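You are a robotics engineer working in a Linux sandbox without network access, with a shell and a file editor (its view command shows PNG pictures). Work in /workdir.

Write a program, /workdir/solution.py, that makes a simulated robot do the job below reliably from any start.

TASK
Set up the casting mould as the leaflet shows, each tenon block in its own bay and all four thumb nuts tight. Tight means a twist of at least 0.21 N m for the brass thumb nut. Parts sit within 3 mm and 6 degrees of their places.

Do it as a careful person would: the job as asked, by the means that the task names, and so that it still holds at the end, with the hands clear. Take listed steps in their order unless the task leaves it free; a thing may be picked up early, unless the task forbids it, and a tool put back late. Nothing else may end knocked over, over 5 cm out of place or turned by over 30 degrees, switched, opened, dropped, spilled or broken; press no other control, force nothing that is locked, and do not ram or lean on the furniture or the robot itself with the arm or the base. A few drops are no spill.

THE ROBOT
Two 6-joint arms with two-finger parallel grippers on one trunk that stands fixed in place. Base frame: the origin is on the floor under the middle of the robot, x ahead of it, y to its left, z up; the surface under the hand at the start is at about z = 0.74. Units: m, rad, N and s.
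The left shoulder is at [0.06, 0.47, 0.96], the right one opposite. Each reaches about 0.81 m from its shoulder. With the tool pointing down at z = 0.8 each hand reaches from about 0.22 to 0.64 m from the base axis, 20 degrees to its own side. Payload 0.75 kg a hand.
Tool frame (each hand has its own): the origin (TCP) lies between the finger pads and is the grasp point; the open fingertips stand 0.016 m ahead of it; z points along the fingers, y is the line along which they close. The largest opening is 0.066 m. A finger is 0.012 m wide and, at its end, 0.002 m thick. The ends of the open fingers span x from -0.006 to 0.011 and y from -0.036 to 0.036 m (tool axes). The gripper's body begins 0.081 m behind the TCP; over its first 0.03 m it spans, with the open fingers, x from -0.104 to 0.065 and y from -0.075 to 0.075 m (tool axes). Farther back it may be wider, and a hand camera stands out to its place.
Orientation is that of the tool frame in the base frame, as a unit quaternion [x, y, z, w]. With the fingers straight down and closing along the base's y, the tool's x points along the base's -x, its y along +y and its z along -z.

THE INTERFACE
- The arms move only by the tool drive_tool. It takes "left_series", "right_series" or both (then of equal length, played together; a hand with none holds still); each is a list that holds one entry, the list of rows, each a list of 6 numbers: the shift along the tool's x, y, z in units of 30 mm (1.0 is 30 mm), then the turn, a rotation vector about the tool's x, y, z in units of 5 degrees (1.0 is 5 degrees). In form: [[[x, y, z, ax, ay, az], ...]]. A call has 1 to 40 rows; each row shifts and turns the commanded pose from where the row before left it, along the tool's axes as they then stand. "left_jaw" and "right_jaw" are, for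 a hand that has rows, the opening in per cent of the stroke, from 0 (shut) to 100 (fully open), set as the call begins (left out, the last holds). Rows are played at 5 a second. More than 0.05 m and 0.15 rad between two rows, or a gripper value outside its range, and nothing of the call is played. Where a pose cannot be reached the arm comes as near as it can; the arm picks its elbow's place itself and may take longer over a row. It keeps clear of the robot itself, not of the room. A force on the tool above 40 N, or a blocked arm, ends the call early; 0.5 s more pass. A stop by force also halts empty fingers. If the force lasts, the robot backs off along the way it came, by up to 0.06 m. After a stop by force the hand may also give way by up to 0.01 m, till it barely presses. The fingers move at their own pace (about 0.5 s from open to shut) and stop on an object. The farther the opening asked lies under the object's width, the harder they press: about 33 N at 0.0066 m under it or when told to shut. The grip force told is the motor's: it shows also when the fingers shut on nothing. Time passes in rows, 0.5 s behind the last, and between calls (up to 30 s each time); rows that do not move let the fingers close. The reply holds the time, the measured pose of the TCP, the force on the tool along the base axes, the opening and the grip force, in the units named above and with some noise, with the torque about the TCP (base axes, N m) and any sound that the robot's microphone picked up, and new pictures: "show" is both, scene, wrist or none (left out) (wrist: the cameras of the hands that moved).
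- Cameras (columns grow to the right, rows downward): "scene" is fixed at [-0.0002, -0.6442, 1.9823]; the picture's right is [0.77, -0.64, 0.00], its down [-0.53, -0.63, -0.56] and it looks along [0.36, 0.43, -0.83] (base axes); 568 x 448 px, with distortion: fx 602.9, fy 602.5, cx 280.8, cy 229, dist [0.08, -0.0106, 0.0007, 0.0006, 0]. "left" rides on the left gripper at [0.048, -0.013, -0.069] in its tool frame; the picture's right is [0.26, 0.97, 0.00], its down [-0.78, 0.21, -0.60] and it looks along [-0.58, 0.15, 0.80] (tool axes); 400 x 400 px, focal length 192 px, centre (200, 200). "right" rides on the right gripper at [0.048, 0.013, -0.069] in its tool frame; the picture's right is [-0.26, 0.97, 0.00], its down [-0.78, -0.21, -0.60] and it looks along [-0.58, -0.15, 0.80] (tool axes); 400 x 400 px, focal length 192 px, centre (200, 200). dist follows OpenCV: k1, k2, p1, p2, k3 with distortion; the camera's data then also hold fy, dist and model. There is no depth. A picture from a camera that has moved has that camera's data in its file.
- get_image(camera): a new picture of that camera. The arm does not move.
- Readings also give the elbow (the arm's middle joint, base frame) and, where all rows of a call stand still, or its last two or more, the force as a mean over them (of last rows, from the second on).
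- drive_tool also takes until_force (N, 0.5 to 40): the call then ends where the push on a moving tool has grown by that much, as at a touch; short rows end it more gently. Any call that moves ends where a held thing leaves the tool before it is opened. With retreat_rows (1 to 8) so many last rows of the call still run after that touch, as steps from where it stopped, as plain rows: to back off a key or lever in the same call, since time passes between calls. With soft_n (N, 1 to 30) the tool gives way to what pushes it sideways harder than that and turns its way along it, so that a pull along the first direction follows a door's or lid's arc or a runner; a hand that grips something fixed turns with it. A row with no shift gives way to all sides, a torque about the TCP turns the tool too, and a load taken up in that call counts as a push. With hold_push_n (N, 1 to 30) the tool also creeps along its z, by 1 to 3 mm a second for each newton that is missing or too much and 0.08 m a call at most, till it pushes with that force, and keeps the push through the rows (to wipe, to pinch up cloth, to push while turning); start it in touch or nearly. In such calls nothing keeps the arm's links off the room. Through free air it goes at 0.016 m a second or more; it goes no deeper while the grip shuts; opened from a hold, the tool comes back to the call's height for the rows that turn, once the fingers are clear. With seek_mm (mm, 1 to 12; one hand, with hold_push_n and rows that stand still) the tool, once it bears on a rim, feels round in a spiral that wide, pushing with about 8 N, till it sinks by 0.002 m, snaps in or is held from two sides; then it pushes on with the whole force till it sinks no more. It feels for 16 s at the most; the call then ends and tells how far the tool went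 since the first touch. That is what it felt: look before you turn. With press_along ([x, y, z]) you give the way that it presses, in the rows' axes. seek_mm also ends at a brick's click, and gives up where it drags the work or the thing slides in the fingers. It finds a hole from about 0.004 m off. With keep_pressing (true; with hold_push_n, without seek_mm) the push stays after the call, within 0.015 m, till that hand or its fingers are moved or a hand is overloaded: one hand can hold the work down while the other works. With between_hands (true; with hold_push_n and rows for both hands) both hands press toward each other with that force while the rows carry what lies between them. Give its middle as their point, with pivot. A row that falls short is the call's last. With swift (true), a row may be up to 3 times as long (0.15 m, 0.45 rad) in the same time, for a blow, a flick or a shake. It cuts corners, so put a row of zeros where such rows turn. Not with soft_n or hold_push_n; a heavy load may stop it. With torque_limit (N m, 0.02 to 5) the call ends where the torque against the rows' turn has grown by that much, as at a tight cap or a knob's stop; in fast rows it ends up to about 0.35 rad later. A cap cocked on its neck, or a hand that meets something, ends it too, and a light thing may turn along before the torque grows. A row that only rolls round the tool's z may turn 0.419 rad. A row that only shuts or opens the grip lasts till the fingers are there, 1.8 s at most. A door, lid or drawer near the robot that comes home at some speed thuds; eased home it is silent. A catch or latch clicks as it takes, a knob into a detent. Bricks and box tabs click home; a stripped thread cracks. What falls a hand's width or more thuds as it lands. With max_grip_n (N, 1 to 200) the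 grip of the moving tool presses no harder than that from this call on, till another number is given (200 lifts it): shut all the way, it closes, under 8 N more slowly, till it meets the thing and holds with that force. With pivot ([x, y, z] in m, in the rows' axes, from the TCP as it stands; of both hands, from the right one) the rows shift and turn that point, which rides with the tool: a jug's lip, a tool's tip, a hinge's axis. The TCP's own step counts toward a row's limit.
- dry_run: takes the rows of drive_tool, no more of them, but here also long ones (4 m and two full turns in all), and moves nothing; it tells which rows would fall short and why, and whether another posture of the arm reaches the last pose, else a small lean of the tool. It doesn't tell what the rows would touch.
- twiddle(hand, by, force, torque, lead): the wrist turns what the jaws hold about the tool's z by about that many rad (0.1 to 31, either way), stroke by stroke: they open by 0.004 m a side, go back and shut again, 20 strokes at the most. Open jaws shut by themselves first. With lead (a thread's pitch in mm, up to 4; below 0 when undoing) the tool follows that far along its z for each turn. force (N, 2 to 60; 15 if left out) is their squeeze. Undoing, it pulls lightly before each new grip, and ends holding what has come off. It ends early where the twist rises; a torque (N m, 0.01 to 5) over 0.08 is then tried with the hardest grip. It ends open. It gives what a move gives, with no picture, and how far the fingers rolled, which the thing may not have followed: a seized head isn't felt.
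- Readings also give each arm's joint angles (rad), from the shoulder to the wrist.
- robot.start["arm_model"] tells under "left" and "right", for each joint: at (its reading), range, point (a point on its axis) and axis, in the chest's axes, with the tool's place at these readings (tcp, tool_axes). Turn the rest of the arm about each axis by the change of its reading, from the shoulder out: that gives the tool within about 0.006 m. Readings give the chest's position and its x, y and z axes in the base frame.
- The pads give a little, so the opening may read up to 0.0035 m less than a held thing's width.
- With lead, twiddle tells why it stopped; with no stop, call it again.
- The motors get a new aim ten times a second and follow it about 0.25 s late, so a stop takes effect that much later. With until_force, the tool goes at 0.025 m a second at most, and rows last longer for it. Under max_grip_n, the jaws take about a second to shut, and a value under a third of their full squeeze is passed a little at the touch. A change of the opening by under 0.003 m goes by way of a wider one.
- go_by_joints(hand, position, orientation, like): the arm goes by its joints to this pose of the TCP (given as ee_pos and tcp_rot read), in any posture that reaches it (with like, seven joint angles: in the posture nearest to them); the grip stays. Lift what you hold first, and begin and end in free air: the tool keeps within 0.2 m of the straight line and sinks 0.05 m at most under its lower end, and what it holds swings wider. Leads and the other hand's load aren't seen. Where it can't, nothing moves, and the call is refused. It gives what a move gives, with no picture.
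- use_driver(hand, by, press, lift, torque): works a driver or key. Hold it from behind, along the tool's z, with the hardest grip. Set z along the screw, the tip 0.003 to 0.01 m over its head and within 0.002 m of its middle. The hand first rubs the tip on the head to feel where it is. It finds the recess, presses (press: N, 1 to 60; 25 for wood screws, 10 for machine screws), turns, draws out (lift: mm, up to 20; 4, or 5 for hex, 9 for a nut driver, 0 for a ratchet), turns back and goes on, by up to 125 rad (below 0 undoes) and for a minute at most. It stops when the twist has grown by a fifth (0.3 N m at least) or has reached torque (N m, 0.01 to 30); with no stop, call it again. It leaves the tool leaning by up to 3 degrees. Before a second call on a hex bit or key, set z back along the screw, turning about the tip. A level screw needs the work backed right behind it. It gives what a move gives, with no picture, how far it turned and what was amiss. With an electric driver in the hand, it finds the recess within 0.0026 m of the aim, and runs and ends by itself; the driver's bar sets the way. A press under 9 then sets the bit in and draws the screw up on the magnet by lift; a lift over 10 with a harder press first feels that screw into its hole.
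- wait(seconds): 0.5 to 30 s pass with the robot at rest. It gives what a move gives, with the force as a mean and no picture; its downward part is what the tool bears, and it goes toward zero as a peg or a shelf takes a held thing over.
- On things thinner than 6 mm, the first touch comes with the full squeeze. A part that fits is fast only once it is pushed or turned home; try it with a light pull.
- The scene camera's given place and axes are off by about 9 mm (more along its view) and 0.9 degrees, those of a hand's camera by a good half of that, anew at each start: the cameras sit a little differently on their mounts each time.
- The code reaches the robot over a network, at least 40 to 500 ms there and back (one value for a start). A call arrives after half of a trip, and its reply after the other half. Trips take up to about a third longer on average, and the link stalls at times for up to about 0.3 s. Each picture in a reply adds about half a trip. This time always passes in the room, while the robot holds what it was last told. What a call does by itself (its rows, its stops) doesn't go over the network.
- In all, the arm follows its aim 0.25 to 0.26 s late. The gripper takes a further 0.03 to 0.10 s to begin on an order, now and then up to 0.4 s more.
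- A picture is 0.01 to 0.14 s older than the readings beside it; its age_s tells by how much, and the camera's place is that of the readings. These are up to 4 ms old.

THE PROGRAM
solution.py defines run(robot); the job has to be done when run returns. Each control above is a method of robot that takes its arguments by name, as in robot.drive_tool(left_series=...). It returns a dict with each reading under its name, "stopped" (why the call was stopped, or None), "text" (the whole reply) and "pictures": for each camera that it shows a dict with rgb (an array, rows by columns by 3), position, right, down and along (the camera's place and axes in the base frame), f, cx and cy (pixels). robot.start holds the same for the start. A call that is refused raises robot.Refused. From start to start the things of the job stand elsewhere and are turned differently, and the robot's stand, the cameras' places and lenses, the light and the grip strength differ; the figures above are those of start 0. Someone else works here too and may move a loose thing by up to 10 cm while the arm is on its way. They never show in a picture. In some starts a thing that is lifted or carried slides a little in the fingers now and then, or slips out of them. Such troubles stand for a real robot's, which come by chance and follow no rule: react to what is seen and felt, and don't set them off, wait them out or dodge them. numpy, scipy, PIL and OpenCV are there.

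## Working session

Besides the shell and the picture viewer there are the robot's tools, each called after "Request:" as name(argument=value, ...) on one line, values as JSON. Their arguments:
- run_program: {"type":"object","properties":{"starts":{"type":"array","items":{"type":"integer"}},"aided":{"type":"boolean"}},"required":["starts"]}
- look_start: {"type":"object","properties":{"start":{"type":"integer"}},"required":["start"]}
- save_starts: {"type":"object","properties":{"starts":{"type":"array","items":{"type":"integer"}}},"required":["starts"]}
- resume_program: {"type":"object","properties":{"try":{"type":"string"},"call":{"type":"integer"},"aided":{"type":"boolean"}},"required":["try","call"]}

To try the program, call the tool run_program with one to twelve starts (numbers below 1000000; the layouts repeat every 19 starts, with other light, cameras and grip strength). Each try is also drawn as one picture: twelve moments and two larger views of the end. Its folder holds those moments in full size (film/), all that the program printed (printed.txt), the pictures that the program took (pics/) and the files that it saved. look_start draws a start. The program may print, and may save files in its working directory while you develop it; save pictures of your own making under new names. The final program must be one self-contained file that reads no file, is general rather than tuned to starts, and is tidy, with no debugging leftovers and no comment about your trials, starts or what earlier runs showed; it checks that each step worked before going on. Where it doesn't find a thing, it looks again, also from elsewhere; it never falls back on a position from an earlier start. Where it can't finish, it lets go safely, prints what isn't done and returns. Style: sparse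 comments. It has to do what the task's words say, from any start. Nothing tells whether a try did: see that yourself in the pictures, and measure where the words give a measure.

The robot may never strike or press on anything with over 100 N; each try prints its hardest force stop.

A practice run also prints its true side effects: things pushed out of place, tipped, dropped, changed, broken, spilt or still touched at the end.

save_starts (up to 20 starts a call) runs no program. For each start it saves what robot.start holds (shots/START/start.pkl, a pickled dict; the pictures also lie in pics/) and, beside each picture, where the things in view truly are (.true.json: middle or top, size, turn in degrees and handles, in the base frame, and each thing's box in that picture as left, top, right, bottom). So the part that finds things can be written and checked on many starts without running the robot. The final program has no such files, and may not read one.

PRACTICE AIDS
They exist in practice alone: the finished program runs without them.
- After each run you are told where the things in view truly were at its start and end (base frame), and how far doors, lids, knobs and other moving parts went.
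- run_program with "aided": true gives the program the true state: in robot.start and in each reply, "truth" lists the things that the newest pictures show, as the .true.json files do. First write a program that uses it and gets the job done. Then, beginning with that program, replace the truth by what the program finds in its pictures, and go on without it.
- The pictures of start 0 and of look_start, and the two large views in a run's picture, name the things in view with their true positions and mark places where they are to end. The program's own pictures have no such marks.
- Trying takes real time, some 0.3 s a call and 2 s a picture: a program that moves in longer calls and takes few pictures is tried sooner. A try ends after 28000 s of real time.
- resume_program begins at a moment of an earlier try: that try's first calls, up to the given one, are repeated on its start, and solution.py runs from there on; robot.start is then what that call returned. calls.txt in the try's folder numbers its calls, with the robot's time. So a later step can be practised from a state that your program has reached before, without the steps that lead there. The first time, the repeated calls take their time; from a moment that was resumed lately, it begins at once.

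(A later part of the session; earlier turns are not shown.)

```bash
cd /workdir; sed -n 1,420p src/h_job.py
```

```text
# ---------------------------------------------------------------- the job

# Targets of the first looks, for the left hand: x, y and distance in mm; swing, tilt and roll in degrees.
SURVEY = [(-180, 300, 300, 0, 0, 0), (0, 400, 300, 0, 10, -30), (200, 320, 300, 0, 20, 0), (20, 200, 270, -30, 10, 20),
          (40, 20, 270, 10, 35, 0), (0, 20, 300, -30, 20, -35), (-30, 30, 260, 30, 10, 40), (-170, 20, 300, 20, 0, 0),
          (-190, 170, 300, 0, 0, 0)]
PECK, PITCH, TIGHT, ASTRIDE = 7 * MM, 1.25 * MM, 0.21, 42
# For entering corner first, along and across a part: how far it dips and how far short it lands (mm).
DIPS = {END_WALL: ((3, 1.7), (2, 1.8)), BAY_WALL: ((3, 1.2), (1.2, 1.8)), **dict.fromkeys(BLOCKS, ((2.5, 2.5), (2.5, 2.5)))}
# How far a round part is moved along the line of sight, on which it is seen worst, from one attempt to the next (mm).
GROPING = (0, 0, 0, 2.5, -2.5, 5, 1, -5, 3.5, -1, -3.5, 0, 2, -2)


def is_on_plate(part):
    return (np.abs(apply(inv(PLATE.T), part.T[:3, 3]))[:2] < PLATE.shape.high[:2]).all()


def about_pinch(cov, grip):
    """Covariance of a held part's nudge, given that of one about the point where it is pinched."""
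    J = np.eye(6)
    J[:3, 3:] = np.cross(np.eye(3), grip[:3, 3] - PINCH).T
    return J @ cov @ J.T


def squared_up(kind, grip):
    """Where a part lies in the hand once the closing fingers have centred and aligned it."""
    across = grip[1, :3]
    normal = unit(across * [1, 1, 0]) if kind.is_round else np.sign(across) * (np.abs(across) == np.abs(across).max())
    axis = np.cross(grip[:3, :3] @ normal, [0, 1, 0])
    grip = pose(PINCH, rot(unit(axis) * np.arcsin(min(norm(axis), 1)))) @ pose(-PINCH) @ grip
    grip[1, 3] = 0
    return grip @ pose(R=rot_z(np.arctan2(-grip[1, 0], grip[1, 1]) * kind.is_round))


def corner_first(kind, mouth, way, turn):
    """Poses that dip a corner of a part into its seat, slide it against the seat's corner and set the part level."""
    signs = np.array([(1, 1), (-1, -1), (1, -1), (-1, 1)][turn % 4])
    (dip, short), axes = np.array(DIPS[kind]) * MM * signs, kind.upright(mouth)[:3, :2]
    pushes = (1.0 if kind is BAY_WALL else 2.2, 2.2)
    corner = mouth[:3, 3] + axes @ (signs * kind.half[:2]) - kind.half[2] * UP
    tilt, short, push = np.cross(UP, axes @ (dip / (2 * kind.half[:2]))), axes @ short, axes @ (signs * pushes) * MM
    steps = [(-3, 0, 1), (-1, 0, 1), (1, 0, 1), (3, 0, 1), (4.5, 0.3, 1), (5.5, 0.65, 1), (6.5, 1, 1), (8, 1, 1), (9, 0.9, 0.7),
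             (9, 0.7, 0.3), (9, 0.55, 0), (9, 0.5, 0)]
    return [pose(corner + share * (short + push) - short + min(depth, 1 + 3 * tilted) * MM * (way + UP) - depth * MM * UP,
                 rot(tilted * tilt)) @ pose(-corner) @ mouth for depth, share, tilted in steps]


def stirring(mouth, way, turn):
    """Poses that set a part on its studs and stir it about while bearing down."""
    angles = 2.4 * turn + np.arange(14) * 0.9
    radii = np.sin(np.linspace(0.5, np.pi, 14)) * min(1.2 + 0.3 * turn, 3) * MM
    steps = [depth * MM * way for depth in (-3, -1, 1, 3, 5)]
    steps += [PECK * way + radius * rot_z(angle)[0] for angle, radius in zip(angles, radii)]
    return [shifted(mouth, step) for step in steps + [PECK * way - depth * MM * UP for depth in (1.5, 3)]]


class Job:
    def __init__(self, robot):
        self.robot, self.world, self.steps = robot, World(), leaflet_steps()
        self.seats = [seat for step in self.steps for seat in step]
        self.arms, self.mishap = [Arm(robot, name) for name in ('left', 'right')], np.zeros(3)
        self.sway, self.searches = collections.defaultdict(float), collections.Counter()

    # ------------------------------------------------ moving and looking

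    def other(self, arm):
        return self.arms[arm is self.arms[0]]

    def loads(self, *arms):
        return [Body(arm.held.shape, arm.tool() @ arm.grip) for arm in arms if arm.held]

    def travel(self, arm, end, jaw=None):
        """Go to a posture. The other arm makes way if it is near the route, or near what lies below its end."""
        other, low = self.other(arm), arm.solve(shifted(arm.tool(end), -0.07 * UP))
        if min(room_at(arm, q, 66, other.bodies()) for q in (end, low)) > 0.025 and self.move(arm, end, jaw):
            return
        parked = self.move(other, PARKED) or self.move(arm, PARKED) and self.move(other, PARKED)
        if not (parked and (self.move(arm, end, jaw) or self.move(arm, PARKED) and self.move(arm, end, jaw))):
            raise Trouble(f'no clear way for the {arm.name} arm')

    def move(self, arm, end, jaw=None):
        """Go to a posture if there is a clear way. Gives whether there was."""
        if arm.unanchored > 120:
            with contextlib.suppress(self.robot.Refused):
                arm.anchor(arm.q - lag(arm.q, -1))
        if np.allclose(arm.wanted, end):
            return True
        other = self.other(arm)
        stations = route(arm, arm.q, end, max(arm.opening, jaw or 0), self.world.scene() + other.bodies() + self.loads(other))
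        if stations is None:
            return False
        stations = [arm.wanted] + stations
        arm.drift, arm.trim, arm.landings = np.eye(4), np.zeros(6), 0
        arm.follow([q for a, b in zip(stations, stations[1:]) for q in ramp(a, b)] + [end], jaw)
        return True

    def look(self, *arms, play=2.5):
        """Take pictures with the hands' cameras, and learn from them where the hands and the first one's load are.

        Where the plate may have slid farther than usual, the parts that hide it help to find it."""
        views, plates, scene = [], [], self.world.scene()
        clamped = play > 2.5 and all(seat.part for seat in self.steps[3])
        fitted = [seat.part for seat in self.seats if clamped and seat.part and seat.kind not in BLOCKS + [WASHER]]
        for arm in arms:
            view, other = arm.picture(), self.other(arm)
            arm.add_fix(view, arm.place_view(view, scene + other.bodies() + self.loads(other), play, fitted)[0])
            views, plates = views + [view], plates + [PLATE.T.copy()]
        for arm, view, plate in zip(arms, views, plates):
            view.T = PLATE.T @ inv(plate) @ view.T
            arm.drift = view.T @ inv(arm.camera(view.q)[0])
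        for seat in self.seats:
            if seat.part:
                seat.part.T = seat.T
        for arm, view in zip(arms, views):
            view.hand = [Body(view.hand[0].shape, arm.tool())] + self.other(arm).bodies()
            view.sort_colours(scene + self.loads(*self.arms))
        if arms[0].held:
            self.check_hold(arms[0], views)
        for view in views:
            view.hand += self.loads(*self.arms)
        return views

    def check_hold(self, arm, views):
        """Find how the held part lies in the fingers: about as before, turned between the pads, or slid."""
        part, tool, found = arm.held, arm.tool(), []
        turn = np.kron(np.eye(2), tool[:3, :3])
        if arm.opening < arm.width - 5:
            raise Trouble(f'the {part.kind.name} has slipped out of the fingers')
        for shift, angle in ((0.9, 1.0), (1.0, 7), (4.5, 7)):
            part.T = tool @ arm.hold
            cov = about_pinch(spread((shift, 0.4, shift), (0.5, angle, 0.5)), arm.hold)
            fit = locate_body(part, views, self.world.scene() + [part], turn @ cov @ turn.T)[1]
            found.append((fit, part.kind.nearest(part.T, tool @ arm.hold)))
        best = np.argmax(self.world.judge(part, views, *zip(*found)) - np.array([0, 0.06, 0.09]) / len(views) ** 2)
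        part.fit, part.T = found[best]
        arm.grip = inv(tool) @ part.T
        if best:
            arm.hold = arm.grip

    def watch(self, arm, sights, postures, across):
        """Post the other arm where it sees some points while this one works in some postures. Gives who can look."""
        other = self.other(arm)
        scene = self.world.scene() + [body for q in postures for body in arm.bodies(q)]
        line = other.camera(other.q)[0][:3, 3] - np.mean(sights, 0)
        near = norm(line) < 0.33 and abs(unit(line) @ across) < 0.45
        if near and room_at(other, other.q, 66, scene) > 0.02 and in_sight(other, other.q, sights, scene) == 1:
            return arm, other
        swing = (12 if other.name == 'left' else -12) * DEG
        q = viewpoint(other, sights, (0.24, 0.28, 0.33, 0.39), scene, swing, 10 * DEG, np.array([0, -50, 50]) * DEG, across)
        if q is not None and (self.move(other, q, 66) or self.move(other, PARKED) and self.move(other, q, 66)):
            return arm, other
        self.move(other, PARKED)
        return (arm,)

    def overview(self):
        """The scene camera's picture, with what the dark arms hide now filled in from the first one."""
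        first, picture = self.robot.start['pictures']['scene']['rgb'], self.robot.get_image(camera='scene')['pictures']['scene']
        lighter = cv2.blur(first.sum(2) / (picture['rgb'].sum(2) + 1.0), (3, 3)) > 1.1
        return {**picture, 'rgb': np.where(lighter[..., None], first, picture['rgb'])}

    def survey(self):
        for arm in self.arms:
            arm.anchor(PARKED)
            arm.wanted = PARKED
        tries = [(*find_tray(picture), picture) for picture in (self.overview(), self.robot.start['pictures']['scene'])]
        frame, _, picture = tries[0] if tries[0][1] > 0.8 * tries[1][1] else tries[1]
        above, ROOM.T = Sight(picture), inv(frame)
        above.T = inv(frame) @ above.T
        locate_camera(above, FURNITURE, spread(10, 0.9))
        above.sort_colours(FURNITURE)
        self.world.find_leaflet([above])
        views = []
        for arm in self.arms:
            arm.origin = inv(frame) @ arm.shoulder
        for arm, side in zip(self.arms, (1, -1)):
            taken = []
            for x, y, distance, swing, tilt, roll in SURVEY:
                q = viewpoint(arm, np.array([(x, side * y, 0)]) * MM, [distance * MM], FURNITURE,
                              side * swing * DEG, tilt * DEG, [side * roll * DEG])
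                if q is not None:
                    self.travel(arm, q, 66)
                    taken.append(arm.picture())
            if arm.calibrate(taken) < 4:
                raise Trouble(f'the {arm.name} camera does not find the tray')
            self.move(arm, PARKED)
            views += taken
        ROOM.T = shifted(ROOM.T, np.mean([arm.errors[6:9] for arm in self.arms], 0))
        for view in views:
            view.sort_colours(FURNITURE)
        self.world.find_leaflet(views + [above])
        self.world.check_racks(views + [above])
        for view in views:
            self.world.absorb(view)
        self.world.review(views)
        return views

    # ------------------------------------------------ taking and putting down

    def vacancy(self, part, *first):
        return next(seat for seat in [*first, *self.seats] if seat.kind is part.kind and not seat.part)

    def choose(self, seat):
        """The loose part that is easiest to bring to a seat, and the plan for it. Strays on the plate come first."""
        strays = [part for part in self.world.parts if part.seat is None and is_on_plate(part)]
        for part in sorted(strays, key=lambda part: part.kind is seat.kind):
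            plan = plan_for(self.arms, part, self.vacancy(part, seat), self.world.scene(part))
            if plan:
                return plan, part
        if not self.world.loose(seat.kind) and self.searches[seat.kind] < 2:
            self.search(seat.kind)
            self.searches[seat.kind] += not self.world.loose(seat.kind)
        parts = sorted(self.world.loose(seat.kind), key=lambda part: norm(part.T[:3, 3] - seat.T[:3, 3]))
        for quick in (True, False):
            plans = [(plan_for(self.arms, part, seat, self.world.scene(part), quick), part) for part in parts]
            plans = [(plan, part) for plan, part in plans if plan and (plan.cost < 4 or not quick)]
            if plans:
                return min(plans, key=lambda entry: entry[0].cost)
        raise Trouble(f'no {seat.kind.name} is found within reach')

    def approach(self, seat):
        """Hover over a part for a seat, once a close look agrees with the plan. Gives both."""
        for _ in range(5):
            plan, part = self.choose(seat)
            expected = part.T
            self.travel(plan.arm, plan.arm.solve(shifted(plan.tool, HOVER * UP)), 66)
            view, = self.look(plan.arm)
            there = self.world.confirm(part, view)
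            self.world.absorb(view, part)
            self.world.prune()
            if there and part in self.world.parts:
                part.T = part.kind.nearest(part.T, expected)
                plan.tool, change = part.T @ inv(expected) @ plan.tool, gap(expected, part.T)
                fits = hand_room(plan.tool, plan.opening, self.world.scene(), MM) > (-2 * MM if plan.cost > 10 else 0.2 * MM)
                if fits and norm(change[:3]) < 0.015 and norm(change[3:]) < 0.2 and np.isfinite(strain(plan.arm.solve(plan.tool))):
                    return plan, part
                part.T = part.kind.upright(part.T)
        raise Trouble(f'the {seat.kind.name} is not where it seemed to be')

    def poise(self, plan, part):
        """Bring the fingertips to just above a part. Gives the height of its top and the tool's pose."""
        top = part.T[2, 3] + part.kind.depth(-part.T[:3, :3])
        over = shifted(plan.tool, (top + 5 * MM - apply(plan.tool, TIPS)[:, 2].min()) * UP)
        plan.arm.set_jaw(plan.opening, 1)
        plan.arm.land(over, TIPS, 1.2 * MM, 4)
        return top, over

    def shove(self, plan, part):
        """Slide a part along. The fingertip begins slowly and bearing down, so as to drop into a narrow gap."""
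        arm, way = plan.arm, unit(plan.shove)
        self.poise(plan, part)
        for along, lower, step in ((-1, 0, 4), (-1, 5, 2.5), (6, 5, 1), (10, 2, 2)):
            arm.glide(shifted(plan.tool, (along * way - lower * UP) * MM), step * MM)
        part.T, part.views, part.misses = shifted(part.T, plan.shove), [], 0
        arm.glide(shifted(plan.tool, plan.shove + 3 * MM * way - 2 * MM * UP), 4 * MM)
        arm.glide(shifted(plan.tool, plan.shove + HOVER * UP), 7 * MM)

    def take(self, plan, part):
        arm, kind = plan.arm, part.kind
        part.misses += 1
        top, over = self.poise(plan, part)

        def height():
            return apply(arm.tool(), PINCH)[2] - apply(plan.tool, PINCH)[2]

        spare = np.clip(top - apply(plan.tool, PINCH)[2] - 2.5 * MM, 2.5 * MM, 7 * MM)
        for tries, highest in enumerate((2.5 * MM, spare, spare)):
            arm.glide(plan.tool, 4 * MM)
            if height() > 0.7 * MM:
                arm.press(min(height(), 4 * MM))
            if arm.miss(shifted(plan.tool, height() * UP), TIPS) < (2.1 + 0.7 * tries) * MM and -2.5 * MM < height() < highest:
                break
            if height() > spare + 2.5 * MM or tries == 2:
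                raise Trouble(f'the fingers did not get down round the {kind.name}')
            arm.landings = 1
            arm.correct(plan.tool)
            arm.glide(over, 6 * MM)
            arm.descend(over)
        tool = arm.tool()
        arm.set_jaw(0, 3)
        if not plan.width - 4.5 < arm.opening < plan.opening - 4:
            arm.set_jaw(plan.opening)
            raise Trouble(f'the fingers did not close on the {kind.name}')
        self.world.parts.remove(part)
        arm.held, arm.width, part.misses = part, plan.width, 0
        arm.hold = arm.grip = squared_up(kind, inv(tool) @ part.T)
        arm.glide(shifted(arm.tool(arm.wanted), (HOVER + 0.015 * is_on_plate(part)) * UP), 9 * MM)
        self.look(arm)

    def hand_over(self, giver, seat):
        """Pass a part that lay flat to the other hand, which takes it by its faces. Gives whether that can fit it."""
        taker, part, width = self.other(giver), giver.held, 2 * seat.kind.half[1] / MM
        where, grasp, direct = meeting(giver, taker, seat, self.world.scene())
        self.travel(giver, giver.solve(where @ inv(giver.grip)))
        standoff = taker.solve(where @ grasp @ pose(-0.06 * UP))
        if not (self.move(taker, standoff, width + 22) or self.move(taker, PARKED) and self.move(taker, standoff, width + 22)):
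            raise Trouble(f'no clear way for the {taker.name} arm')
        self.look(giver, taker)
        tool = giver.tool() @ giver.grip @ grasp
        taker.land(tool @ pose(-0.025 * UP), TIPS, 2 * MM, 3, way=tool[:3, 2])
        taker.glide(tool, 5 * MM)
        grip = inv(taker.tool()) @ giver.tool() @ giver.grip
        taker.set_jaw(0, 3)
        if not width - 4.5 < taker.opening < width + 4:
            taker.set_jaw(width + 22)
            taker.glide(tool @ pose(-0.06 * UP), 8 * MM)
            raise Trouble(f'the other hand did not close on the {part.kind.name}')
        giver.held, taker.held, taker.width = None, part, width
        taker.hold = taker.grip = squared_up(part.kind, grip)
        giver.set_jaw(66, 3)
        giver.glide(giver.tool(giver.wanted) @ pose(-0.07 * UP), 8 * MM)
        self.look(taker, giver)
        return direct

    def let_go(self, arm, opening, rise=HOVER):
        """Open the fingers and lift them clear. Gives the part, which is in the world again."""
        part = arm.held
        part.T, part.views, part.racked = arm.tool() @ arm.grip, [], False
        arm.relax()
        arm.set_jaw(opening)
        arm.held = None
        self.world.parts.append(part)
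        arm.glide(shifted(arm.tool(arm.wanted), rise * UP), 7 * MM)
        return part

    def put_down(self, arm, stop):
        """Set the held part on a free spot, as near as may be to the pose `stop`."""
        kind = arm.held.kind
        site = staging_site([arm], kind, self.world.scene(), 0.6 * MM, inv(arm.grip)[None])
        if stop is not None:
            site.cost[0, :, 0] += [norm(gap(stop, kind.nearest(T, stop)) * np.repeat([60, 8], 3)) for T in site.poses]
        k = site.best(0, 0, arm.width) if len(site.poses) else None
        if k is None:
            raise Trouble(f'no place to put the {kind.name} down')
        self.travel(arm, arm.solve(shifted(site.tool(k, 0), 0.025 * UP)))
        self.look(arm)
        tool = site.poses[k] @ inv(arm.grip)
        arm.land(shifted(tool, 6 * MM * UP), TIPS, 2 * MM, 2)
        arm.press(0.009)
        part = self.let_go(arm, site.allows(k, 0))
        part.T = kind.upright(lying_flat(kind, part.T, Ground(self.world.scene(part), part.T[:3, 3])))

    # ------------------------------------------------ fitting

    def sunk(self, arm, seat):
        """How far the corners of the held part's underside are past the mouth of its seat."""
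        kind = seat.kind
        corners = apply(kind.upright(arm.tool() @ arm.grip), kind.half * CORNERS[::2] * [*[0.4 if kind.is_round else 1] * 2, 1])
        return seat.T[2, 3] - kind.half[2] + seat.entry - corners[:, 2]

    def follow_slots(self, seat, views):
        """The end walls have play in their grooves: aim a bay wall at its slots as they stand."""
        ends = []
        for end in self.steps[1]:
            end.part.T = end.T.copy()
            locate_body(end.part, views, self.world.scene(), spread((0.5, 0.6, 0.1), (1.0, 0.1, 0.3)))
            slot = min(SLOTS, key=lambda x: abs(apply(end.T, [x * MM, 0, 0])[0] - seat.T[0, 3]))
            ends.append(apply(end.part.T, np.array([slot, 1.6, 23]) * MM))
        along = ends[1] - ends[0]
        seat.place = inv(PLATE.T) @ pose((*np.mean(ends, 0)[:2], seat.T[2, 3]), rot_z(np.arctan2(along[1], along[0])))

    def release_pose(self, arm, seat):
        """Where the held part is to be let go, the pose in which it meets its seat's mouth, and the jaw's opening."""
        now = arm.tool() @ arm.grip
        for margin in (0.4 * MM, -1.2 * MM):
            site = seat_site([arm], seat, self.world.scene(), margin, inv(arm.grip)[None])
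            if norm(now[:2, 3] - seat.T[:2, 3]) < 0.02:
                site.cost[0, :, 0] += [3 * norm(gap(now, T)[3:]) for T in site.poses]
            k = site.best(0, 0, arm.width)
            if k is not None:
                goal = site.poses[k]
                rise = seat.T[2, 3] + seat.entry - goal[2, 3]
                return goal, shifted(goal, rise * seat.kind.upright(goal)[:3, 2]), site.allows(k, 0)
        raise Trouble(f'the {seat.kind.name} cannot be put in as it is held')

    def peck(self, arm, seat, mouth, attempt):
        """Bring the held part to its seat's mouth and work it in under a light push."""
        kind, to_tool = seat.kind, inv(arm.grip)
        way = arm.give(mouth @ to_tool, mouth[:3, 3] - kind.half[2] * UP)
        for turn in range(attempt, attempt + 4):
            moves = corner_first(kind, mouth, way, turn) if kind in DIPS else stirring(mouth, way, turn)
            q = arm.solve(moves[0] @ to_tool)
            easy = strain(q) < strain(arm.solve(mouth @ to_tool)) + 0.5
            if easy and clearance(hand_at(moves[0] @ to_tool, arm.width), self.world.scene(), MM) > 0:
                break
        else:
            moves = stirring(mouth, way, attempt)
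        arm.land(moves[0] @ to_tool, apply(arm.grip, kind.half * [(-1, 0, -1), (1, 0, -1)]), 1.3 * MM, 3, way=way)
        sway = self.sway[arm] * PLATE.T[:3, 1] * (kind is BAY_WALL)
        with contextlib.suppress(Halted):
            arm.follow([arm.solve(shifted(T, -min(k / 6, 1) * sway) @ to_tool) for k, T in enumerate(moves)][1:])

    def hang_in(self, arm, seat, goal, mouth, eyes):
        """Whether a bay wall hangs in both its slots. Shoved along them, it leans on one and may have left the other."""
        for push in (5 * MM, 0):
            sunk, astray = self.sunk(arm, seat), gap(mouth, arm.tool() @ arm.grip)[:3] @ PLATE.T[:3, 1]
            if push and sunk.max() > 3 * MM:
                self.sway[arm] = np.clip(self.sway[arm] + 0.5 * np.clip(astray, -4 * MM, 4 * MM), -4 * MM, 4 * MM)
            if sunk.min() < 3 * MM or max(abs(astray), np.ptp(sunk)) > 3.5 * MM:
                break
            if sunk.min() > min(6.5 * MM, mouth[2, 3] - goal[2, 3] - 1.5 * MM):
                return True
            if push:
                arm.press(push)
                self.look(*eyes)
        return False

    def slide_in(self, arm, seat, goal, mouth, eyes):
        """Take a part that has entered on down in steps, while all of it follows. Gives whether it did."""
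        kind, way, depth = seat.kind, unit(gap(mouth, goal)[:3]), norm(gap(mouth, goal)[:3])
        least = 1.5 * MM if kind.is_round else 0.52 * min(PECK, depth)
        for sent in {BAR: [0.021, depth], WASHER: [0.014, depth], NUT: [depth + 4 * MM]}.get(kind, []) + [None]:
            sunk, astray = self.sunk(arm, seat), gap(mouth, arm.tool() @ arm.grip)[:3] * [1, 1, 0]
            if (sunk.min() + sunk.mean()) / 2 < least or norm(astray) > 8 * MM:
                return False
            if sent is None or sunk.min() > depth - 1.5 * MM:
                return True
            arm.trim = arm.trim + 0.5 * (arm.solve(shifted(arm.tool(), -astray.clip(-5 * MM, 5 * MM))) - arm.q)
            arm.glide(shifted(mouth, sent * way) @ inv(arm.grip), 4 * MM)
            self.look(*eyes)
```

```bash
cd /workdir; sed -n 420,700p src/h_job.py; cat src/i_run.py
```

```text
            self.look(*eyes)
            least = 0.52 * min(sent, depth)

    def hover(self, arm, seat):
        """Hold a part over its seat, with the other arm watching if that helps. Gives who can look."""
        goal, mouth, _ = self.release_pose(arm, seat)
        kind, tools = seat.kind, np.array([shifted(mouth, 0.022 * UP), shifted(mouth, 0.05 * UP), goal]) @ inv(arm.grip)
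        self.travel(arm, arm.solve(tools[0]))
        sights = apply(kind.upright(mouth), kind.half * [(-0.9, 0, 0.3), (0.9, 0, 0.3), (0, 0, -1)])
        across = unit(arm.camera(arm.q)[0][:3, 3] - mouth[:3, 3]) if kind.is_round else mouth[:3, 0]
        return (arm,) if kind in BLOCKS else self.watch(arm, sights, arm.solve(tools), across)

    def insert(self, arm, seat):
        eyes = None
        for attempt in range(len(GROPING)):
            goal, mouth, opening = self.release_pose(arm, seat)
            if seat.kind.is_round:
                outward = unit((mouth[:3, 3] - arm.camera(arm.q)[0][:3, 3]) * [1, 1, 0])
                goal, mouth = (shifted(T, GROPING[attempt] * MM * outward) for T in (goal, mouth))
            off = gap(arm.tool() @ arm.grip, mouth)
            if eyes is None or norm(off[:2]) > 0.012 or norm(off[3:]) > 0.3:
                eyes = self.hover(arm, seat)
            else:
                self.peck(arm, seat, mouth, attempt)
            before, views = inv(PLATE.T), self.look(*eyes)
            goal, mouth = PLATE.T @ before @ np.array([goal, mouth])
            if (self.hang_in if seat.kind is BAY_WALL else self.slide_in)(arm, seat, goal, mouth, eyes):
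                part = self.let_go(arm, opening, HOVER + (mouth[2, 3] - goal[2, 3]) / 2)
                views = self.look(*eyes)
                self.check_seat(seat, part, views)
                for end in self.steps[1] * (seat.kind is BAY_WALL):
                    self.check_seat(end, end.part, views)
                return
            if self.sunk(arm, seat).max() > -5 * MM:
                arm.glide(shifted(arm.tool(), (self.sunk(arm, seat).max() + 9 * MM) * UP), 4 * MM)
                views = self.look(*eyes)
            if seat.kind is BAY_WALL:
                self.follow_slots(seat, views)
        raise Trouble(f'the {seat.kind.name} does not go in')

    def check_seat(self, seat, part, views):
        if self.world.is_seated(part, seat, views):
            part.T, part.seat, seat.part = seat.T.copy(), seat, part
        else:
            part.views, self.mishap = views, seat.T[:3, 3]
            seat.clear()
            if self.world.coverage_in(part, views) < 0.45:
                self.world.parts.remove(part)

    def fill(self, seat):
        """Bring a part nearer to a seat, or into it. An end wall can only go in once the bay walls are out."""
        for bay in self.steps[2] * (seat.kind is END_WALL):
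            bay.clear()
        plan, part = self.approach(seat)
        if plan.shove is not None:
            self.shove(plan, part)
            return
        self.take(plan, part)
        arm, direct = plan.arm, plan.direct
        if part.kind in (END_WALL, BAY_WALL, BAR) and abs(arm.grip[1, 2]) > 0.7:
            arm, direct = self.other(arm), self.hand_over(arm, self.vacancy(part, seat))
        if direct and part.kind is seat.kind:
            self.insert(arm, seat)
        else:
            self.put_down(arm, plan.stop)

    # ------------------------------------------------ turning the nuts

    def gauge(self, arm, seat):
        """Look how far a nut has come down its stud. Gives the gap that is left above its washer."""
        part, views, found = seat.part, self.look(arm, play=4), []
        for lower in (0, 1.5 * MM):
            part.T = shifted(seat.T, -lower * UP)
            found.append((locate_body(part, views, self.world.scene(), spread((0.3, 0.3, 1.5), 0.2))[1], part.T))
        fit, part.T = max(found, key=lambda entry: entry[0])
        if fit < 0.25 and self.world.coverage_in(part, views) < 0.5:
            raise Trouble('the nut does not show on its stud')
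        if fit > 0.2:
            seat.place[2, 3] = part.T[2, 3]
        return seat.place[2, 3] - NUT_DOWN * MM

    def straddle(self, stroke, attitudes):
        """Bring the open fingers down on both sides of a nut, and rehearse the sweep."""
        arm, other = stroke.arm, self.other(stroke.arm)
        self.travel(arm, arm.solve(shifted(stroke.tools(attitudes)[0], 0.035 * UP)), ASTRIDE)
        if min(room_at(arm, q, ASTRIDE, other.bodies()) for q in arm.solve(stroke.tools(attitudes))) < 0.025:
            self.travel(other, PARKED)
        self.gauge(arm, stroke.seat)
        arm.land(stroke.tools(attitudes)[0], TIPS, 1.2 * MM, 4)
        stroke.idle = np.mean([self.sweep(stroke, attitudes, ASTRIDE) for _ in range(2)])

    def sweep(self, stroke, attitudes, jaw, **options):
        """Set the fingers to `jaw` mm, turn, open them and swing back. Gives the twist at the end of the turn."""
        arm, tools = stroke.arm, stroke.tools(attitudes)
        bearing = np.array([shifted(T, -min(k / 2, 1) * (stroke.veer + 1.5 * MM * UP)) for k, T in enumerate(tools)])
        arm.follow([arm.wanted] * 2 + list(arm.solve(bearing)), jaw, **options)
        twist = arm.twist()
        if jaw == ASTRIDE:
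            off = apply(arm.tool(), PINCH) - apply(tools[-1], PINCH) + 1.5 * MM * UP
            stroke.veer = (stroke.veer + 0.7 * off).clip(-6 * MM, 6 * MM)
        arm.follow([arm.wanted] + list(arm.solve(tools[::-1])), ASTRIDE)
        arm.landings = 2
        arm.correct(tools[0])
        return twist

    def turn(self, stroke, attitudes, count, jaw, **options):
        """Turn a nut through the first `count` attitudes, once the fingers stand well about it. Gives its twist."""
        arm = stroke.arm
        if arm.miss(stroke.tools(attitudes)[0], TIPS) > 3 * MM:
            self.sweep(stroke, attitudes, ASTRIDE)
        if arm.miss(stroke.tools(attitudes)[0], TIPS) > 4.5 * MM or np.abs(arm.trim).max() > 0.035:
            arm.glide(shifted(arm.tool(arm.wanted), 0.03 * UP), 7 * MM)
            self.straddle(stroke, attitudes)
        return self.sweep(stroke, attitudes[:count], jaw, **options) - stroke.idle

    def run_down(self, seat):
        """Spin a nut down till it nearly bears; any farther would lever up the other end of its bar."""
        stroke = Stroke(self.arms, seat, self.world.scene(seat.part))
        arm, stalls = stroke.arm, 0
        self.straddle(stroke, stroke.long)
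        left = self.gauge(arm, seat) - 0.8 * MM
        while left > 0.2 * MM:
            steps = int(np.ceil(min(left, PITCH) / PITCH * 2 * np.pi / stroke.STEP))
            for done in range(0, steps, len(stroke.long) - 1):
                self.turn(stroke, stroke.long, steps - done + 1, 26)
            before, left = left, self.gauge(arm, seat) - 0.8 * MM
            stalls = stalls + 1 if before - left < 0.3 * min(before, PITCH) else 0
            if stalls > 1 and left < 2.5 * MM:
                break
            if stalls > 2:
                seat.clear()
                raise Trouble('the nut does not run down its stud')
        seat.stage = 1
        arm.glide(shifted(arm.tool(arm.wanted), HOVER * UP), 7 * MM)

    def tighten(self, seat):
        """Turn a nut in short sweeps with the full grip, till its twist is ample or it goes no farther.

        A stalled nut takes the loose plate along. If a near nut comes tight all at once, its bar was still
        free to tip, and the far nut is tried again."""
        stroke = Stroke(self.arms, seat, self.world.scene(seat.part))
        arm, twists, signs = stroke.arm, [], 0
        self.straddle(stroke, stroke.short)
        gaps = [self.gauge(arm, seat)]
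        while signs < 2 and (len(gaps) < 15 or np.mean(gaps[-9:-6]) - np.mean(gaps[-3:]) > 0.25 * MM):
            if len(gaps) > 36:
                raise Trouble('the nut does not get tight')
            place = seat.T[:2, 3]
            try:
                twists.append(self.turn(stroke, stroke.short, None, 0, torque_limit=TIGHT + 0.06))
            except Resisted:
                arm.set_jaw(ASTRIDE, 3)
                twists.append(TIGHT + 0.06)
                break
            gaps.append(self.gauge(arm, seat))
            signs += int(twists[-1] > TIGHT + 0.08) + int(norm(seat.T[:2, 3] - place) > 2.5 * MM)
        seat.stage, seat.twist = 2, max(twists)
        far = self.steps[-1][self.steps[-1].index(seat) % 2]
        if far is not seat and np.mean(([0] + twists[:np.argmax(np.array(twists) >= min(seat.twist, TIGHT))])[-3:]) < 0.12:
            far.stage = min(far.stage, 1)
        arm.glide(shifted(arm.tool(arm.wanted), HOVER * UP), 7 * MM)

    # ------------------------------------------------ putting things right

    def look_at(self, spot, swing=0.0, play=2.5):
        """Take in the things round a point with a hand that can see it. Gives the view, or None."""
        for arm in sorted(self.arms, key=lambda arm: norm(arm.base[:3, 3] - spot) + np.sign(arm.base[1, 3]) * swing / 4):
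            q = viewpoint(arm, spot[None], (0.22, 0.27, 0.33), self.world.scene(), swing, 15 * DEG, np.array([0, -40, 40]) * DEG)
            if q is not None:
                self.travel(arm, q, 66)
                view, = self.look(arm, play=play)
                self.world.absorb(view)
                self.world.prune()
                return view
        return None

    def search(self, kind, reach=9.0):
        """Look about within `reach` of where something went amiss, until no part of a kind is missing."""
        spots = [np.array([x, y, 0]) * MM for x in (-190, 0, 190) for y in (-480, -320, -160, 0, 160, 320)]
        spots = sorted([self.mishap] + spots, key=lambda spot: norm(spot - self.mishap))
        for swing, spot in itertools.product(np.array([0, 40, -40]) * DEG, spots):
            if kind not in self.world.missing():
                return
            if norm((spot - self.mishap)[:2]) > reach:
                continue
            known = list(self.world.parts)
            view = self.look_at(np.r_[spot[:2], level_under(np.r_[spot[:2], 0.2], self.world.scene(LEAFLET)).clip(0)], swing)
            for part in [part for part in self.world.parts if part not in known]:
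                views = [view, self.look_at(part.T[:3, 3], swing - np.sign(swing + 0.1) * 45 * DEG) or view]
                if part in self.world.parts:
                    self.world.review(views, [part])

    def inspect(self):
        """Check, from two sides, where the plate lies and the parts on it that nothing holds in yet."""
        blocks, ends, bays, bars, _, nuts = self.steps
        seats = [seat for step, cover in ((blocks, bays), (ends + bays, bars)) if not any(seat.part for seat in cover) for seat in step]
        seats = [seat for seat in seats + nuts if seat.part and not seat.stage]
        views = [self.look_at(0.05 * UP, swing * DEG, play) for swing, play in ((-25, 8), (25, 2.5))]
        for seat in seats * any(views):
            self.check_seat(seat, seat.part, list(filter(None, views)))

    def back_off(self, arm):
        """Lift a hand clear of what is near it. If its load holds it back, that is let go."""
        if arm.held and arm.opening < arm.width - 5:
            arm.held = None
        if not arm.held and (arm.opening < 5 or arm.reply[f'{arm.name}_grip_force'] > 5):
            arm.set_jaw(arm.opening + 12)
        for _ in range(4):
            if room_at(arm, arm.q, arm.opening, self.world.scene()) > 0.015:
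                break
            try:
                arm.glide(shifted(arm.tool(), 0.022 * UP), 6 * MM)
            except Trouble:
                if arm.held and arm.opening > arm.width - 5:
                    self.let_go(arm, arm.width + 8)
                raise

    def recover(self):
        for arm in self.arms:
            self.back_off(arm)
        for arm in self.arms:
            if arm.held:
                self.look(arm)
                self.put_down(arm, None)
        self.inspect()
        for kind in self.world.missing():
            self.search(kind, 0.15)

    def to_do(self):
        """What is left to do, in order, as pairs of an action and a seat."""
        tasks, nuts = [], self.steps[-1]
        for seat in self.seats:
            tasks += [(self.fill, seat)] * (not seat.part) + [(self.run_down, seat)] * (seat in nuts and not seat.stage)
        return tasks + [(self.tighten, seat) for seat in nuts if seat.stage < 2]

    def attempt(self, action, *seat):
        """Gives whether an action went through."""
        try:
            action(*seat)
            return True
        except (Trouble, self.robot.Refused) as trouble:
            print(*seat, trouble, sep=': ')
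            return False

    def assemble(self, patience=12):
        """Do the steps in their order, taking stock after each mishap, till one has been tried too often."""
        tries = collections.Counter()
        while self.to_do():
            task = self.to_do()[0]
            tries[task] += 1
            if tries[task] > patience:
                return
            if not self.attempt(*task):
                self.mishap = min((arm.tool()[:3, 3] for arm in self.arms), key=lambda place: place[2])
                if not any(self.attempt(self.recover) for _ in range(6)):
                    return

    def withdraw(self):
        """Leave both hands empty and clear of the work."""
        for arm in self.arms * 2:
            with contextlib.suppress(Trouble, self.robot.Refused):
                self.back_off(arm)
                if arm.held:
                    self.put_down(arm, None)
                self.move(arm, PARKED)

    def report(self):
        for seat in self.seats:
            if not seat.part:
                print(f'Not done: the {seat} is not in place.')
            elif seat.kind is NUT:
                print(f'The {seat} is tight; {seat.twist:.2f} N m were read.' if seat.stage > 1 else f'Not done: the {seat} is loose.')


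def run(robot):
    job = Job(robot)
    try:
        job.survey()
        job.assemble()
    except (Trouble, robot.Refused) as trouble:
        print(f'Stopped: {trouble}')
    job.withdraw()
    job.report()
```

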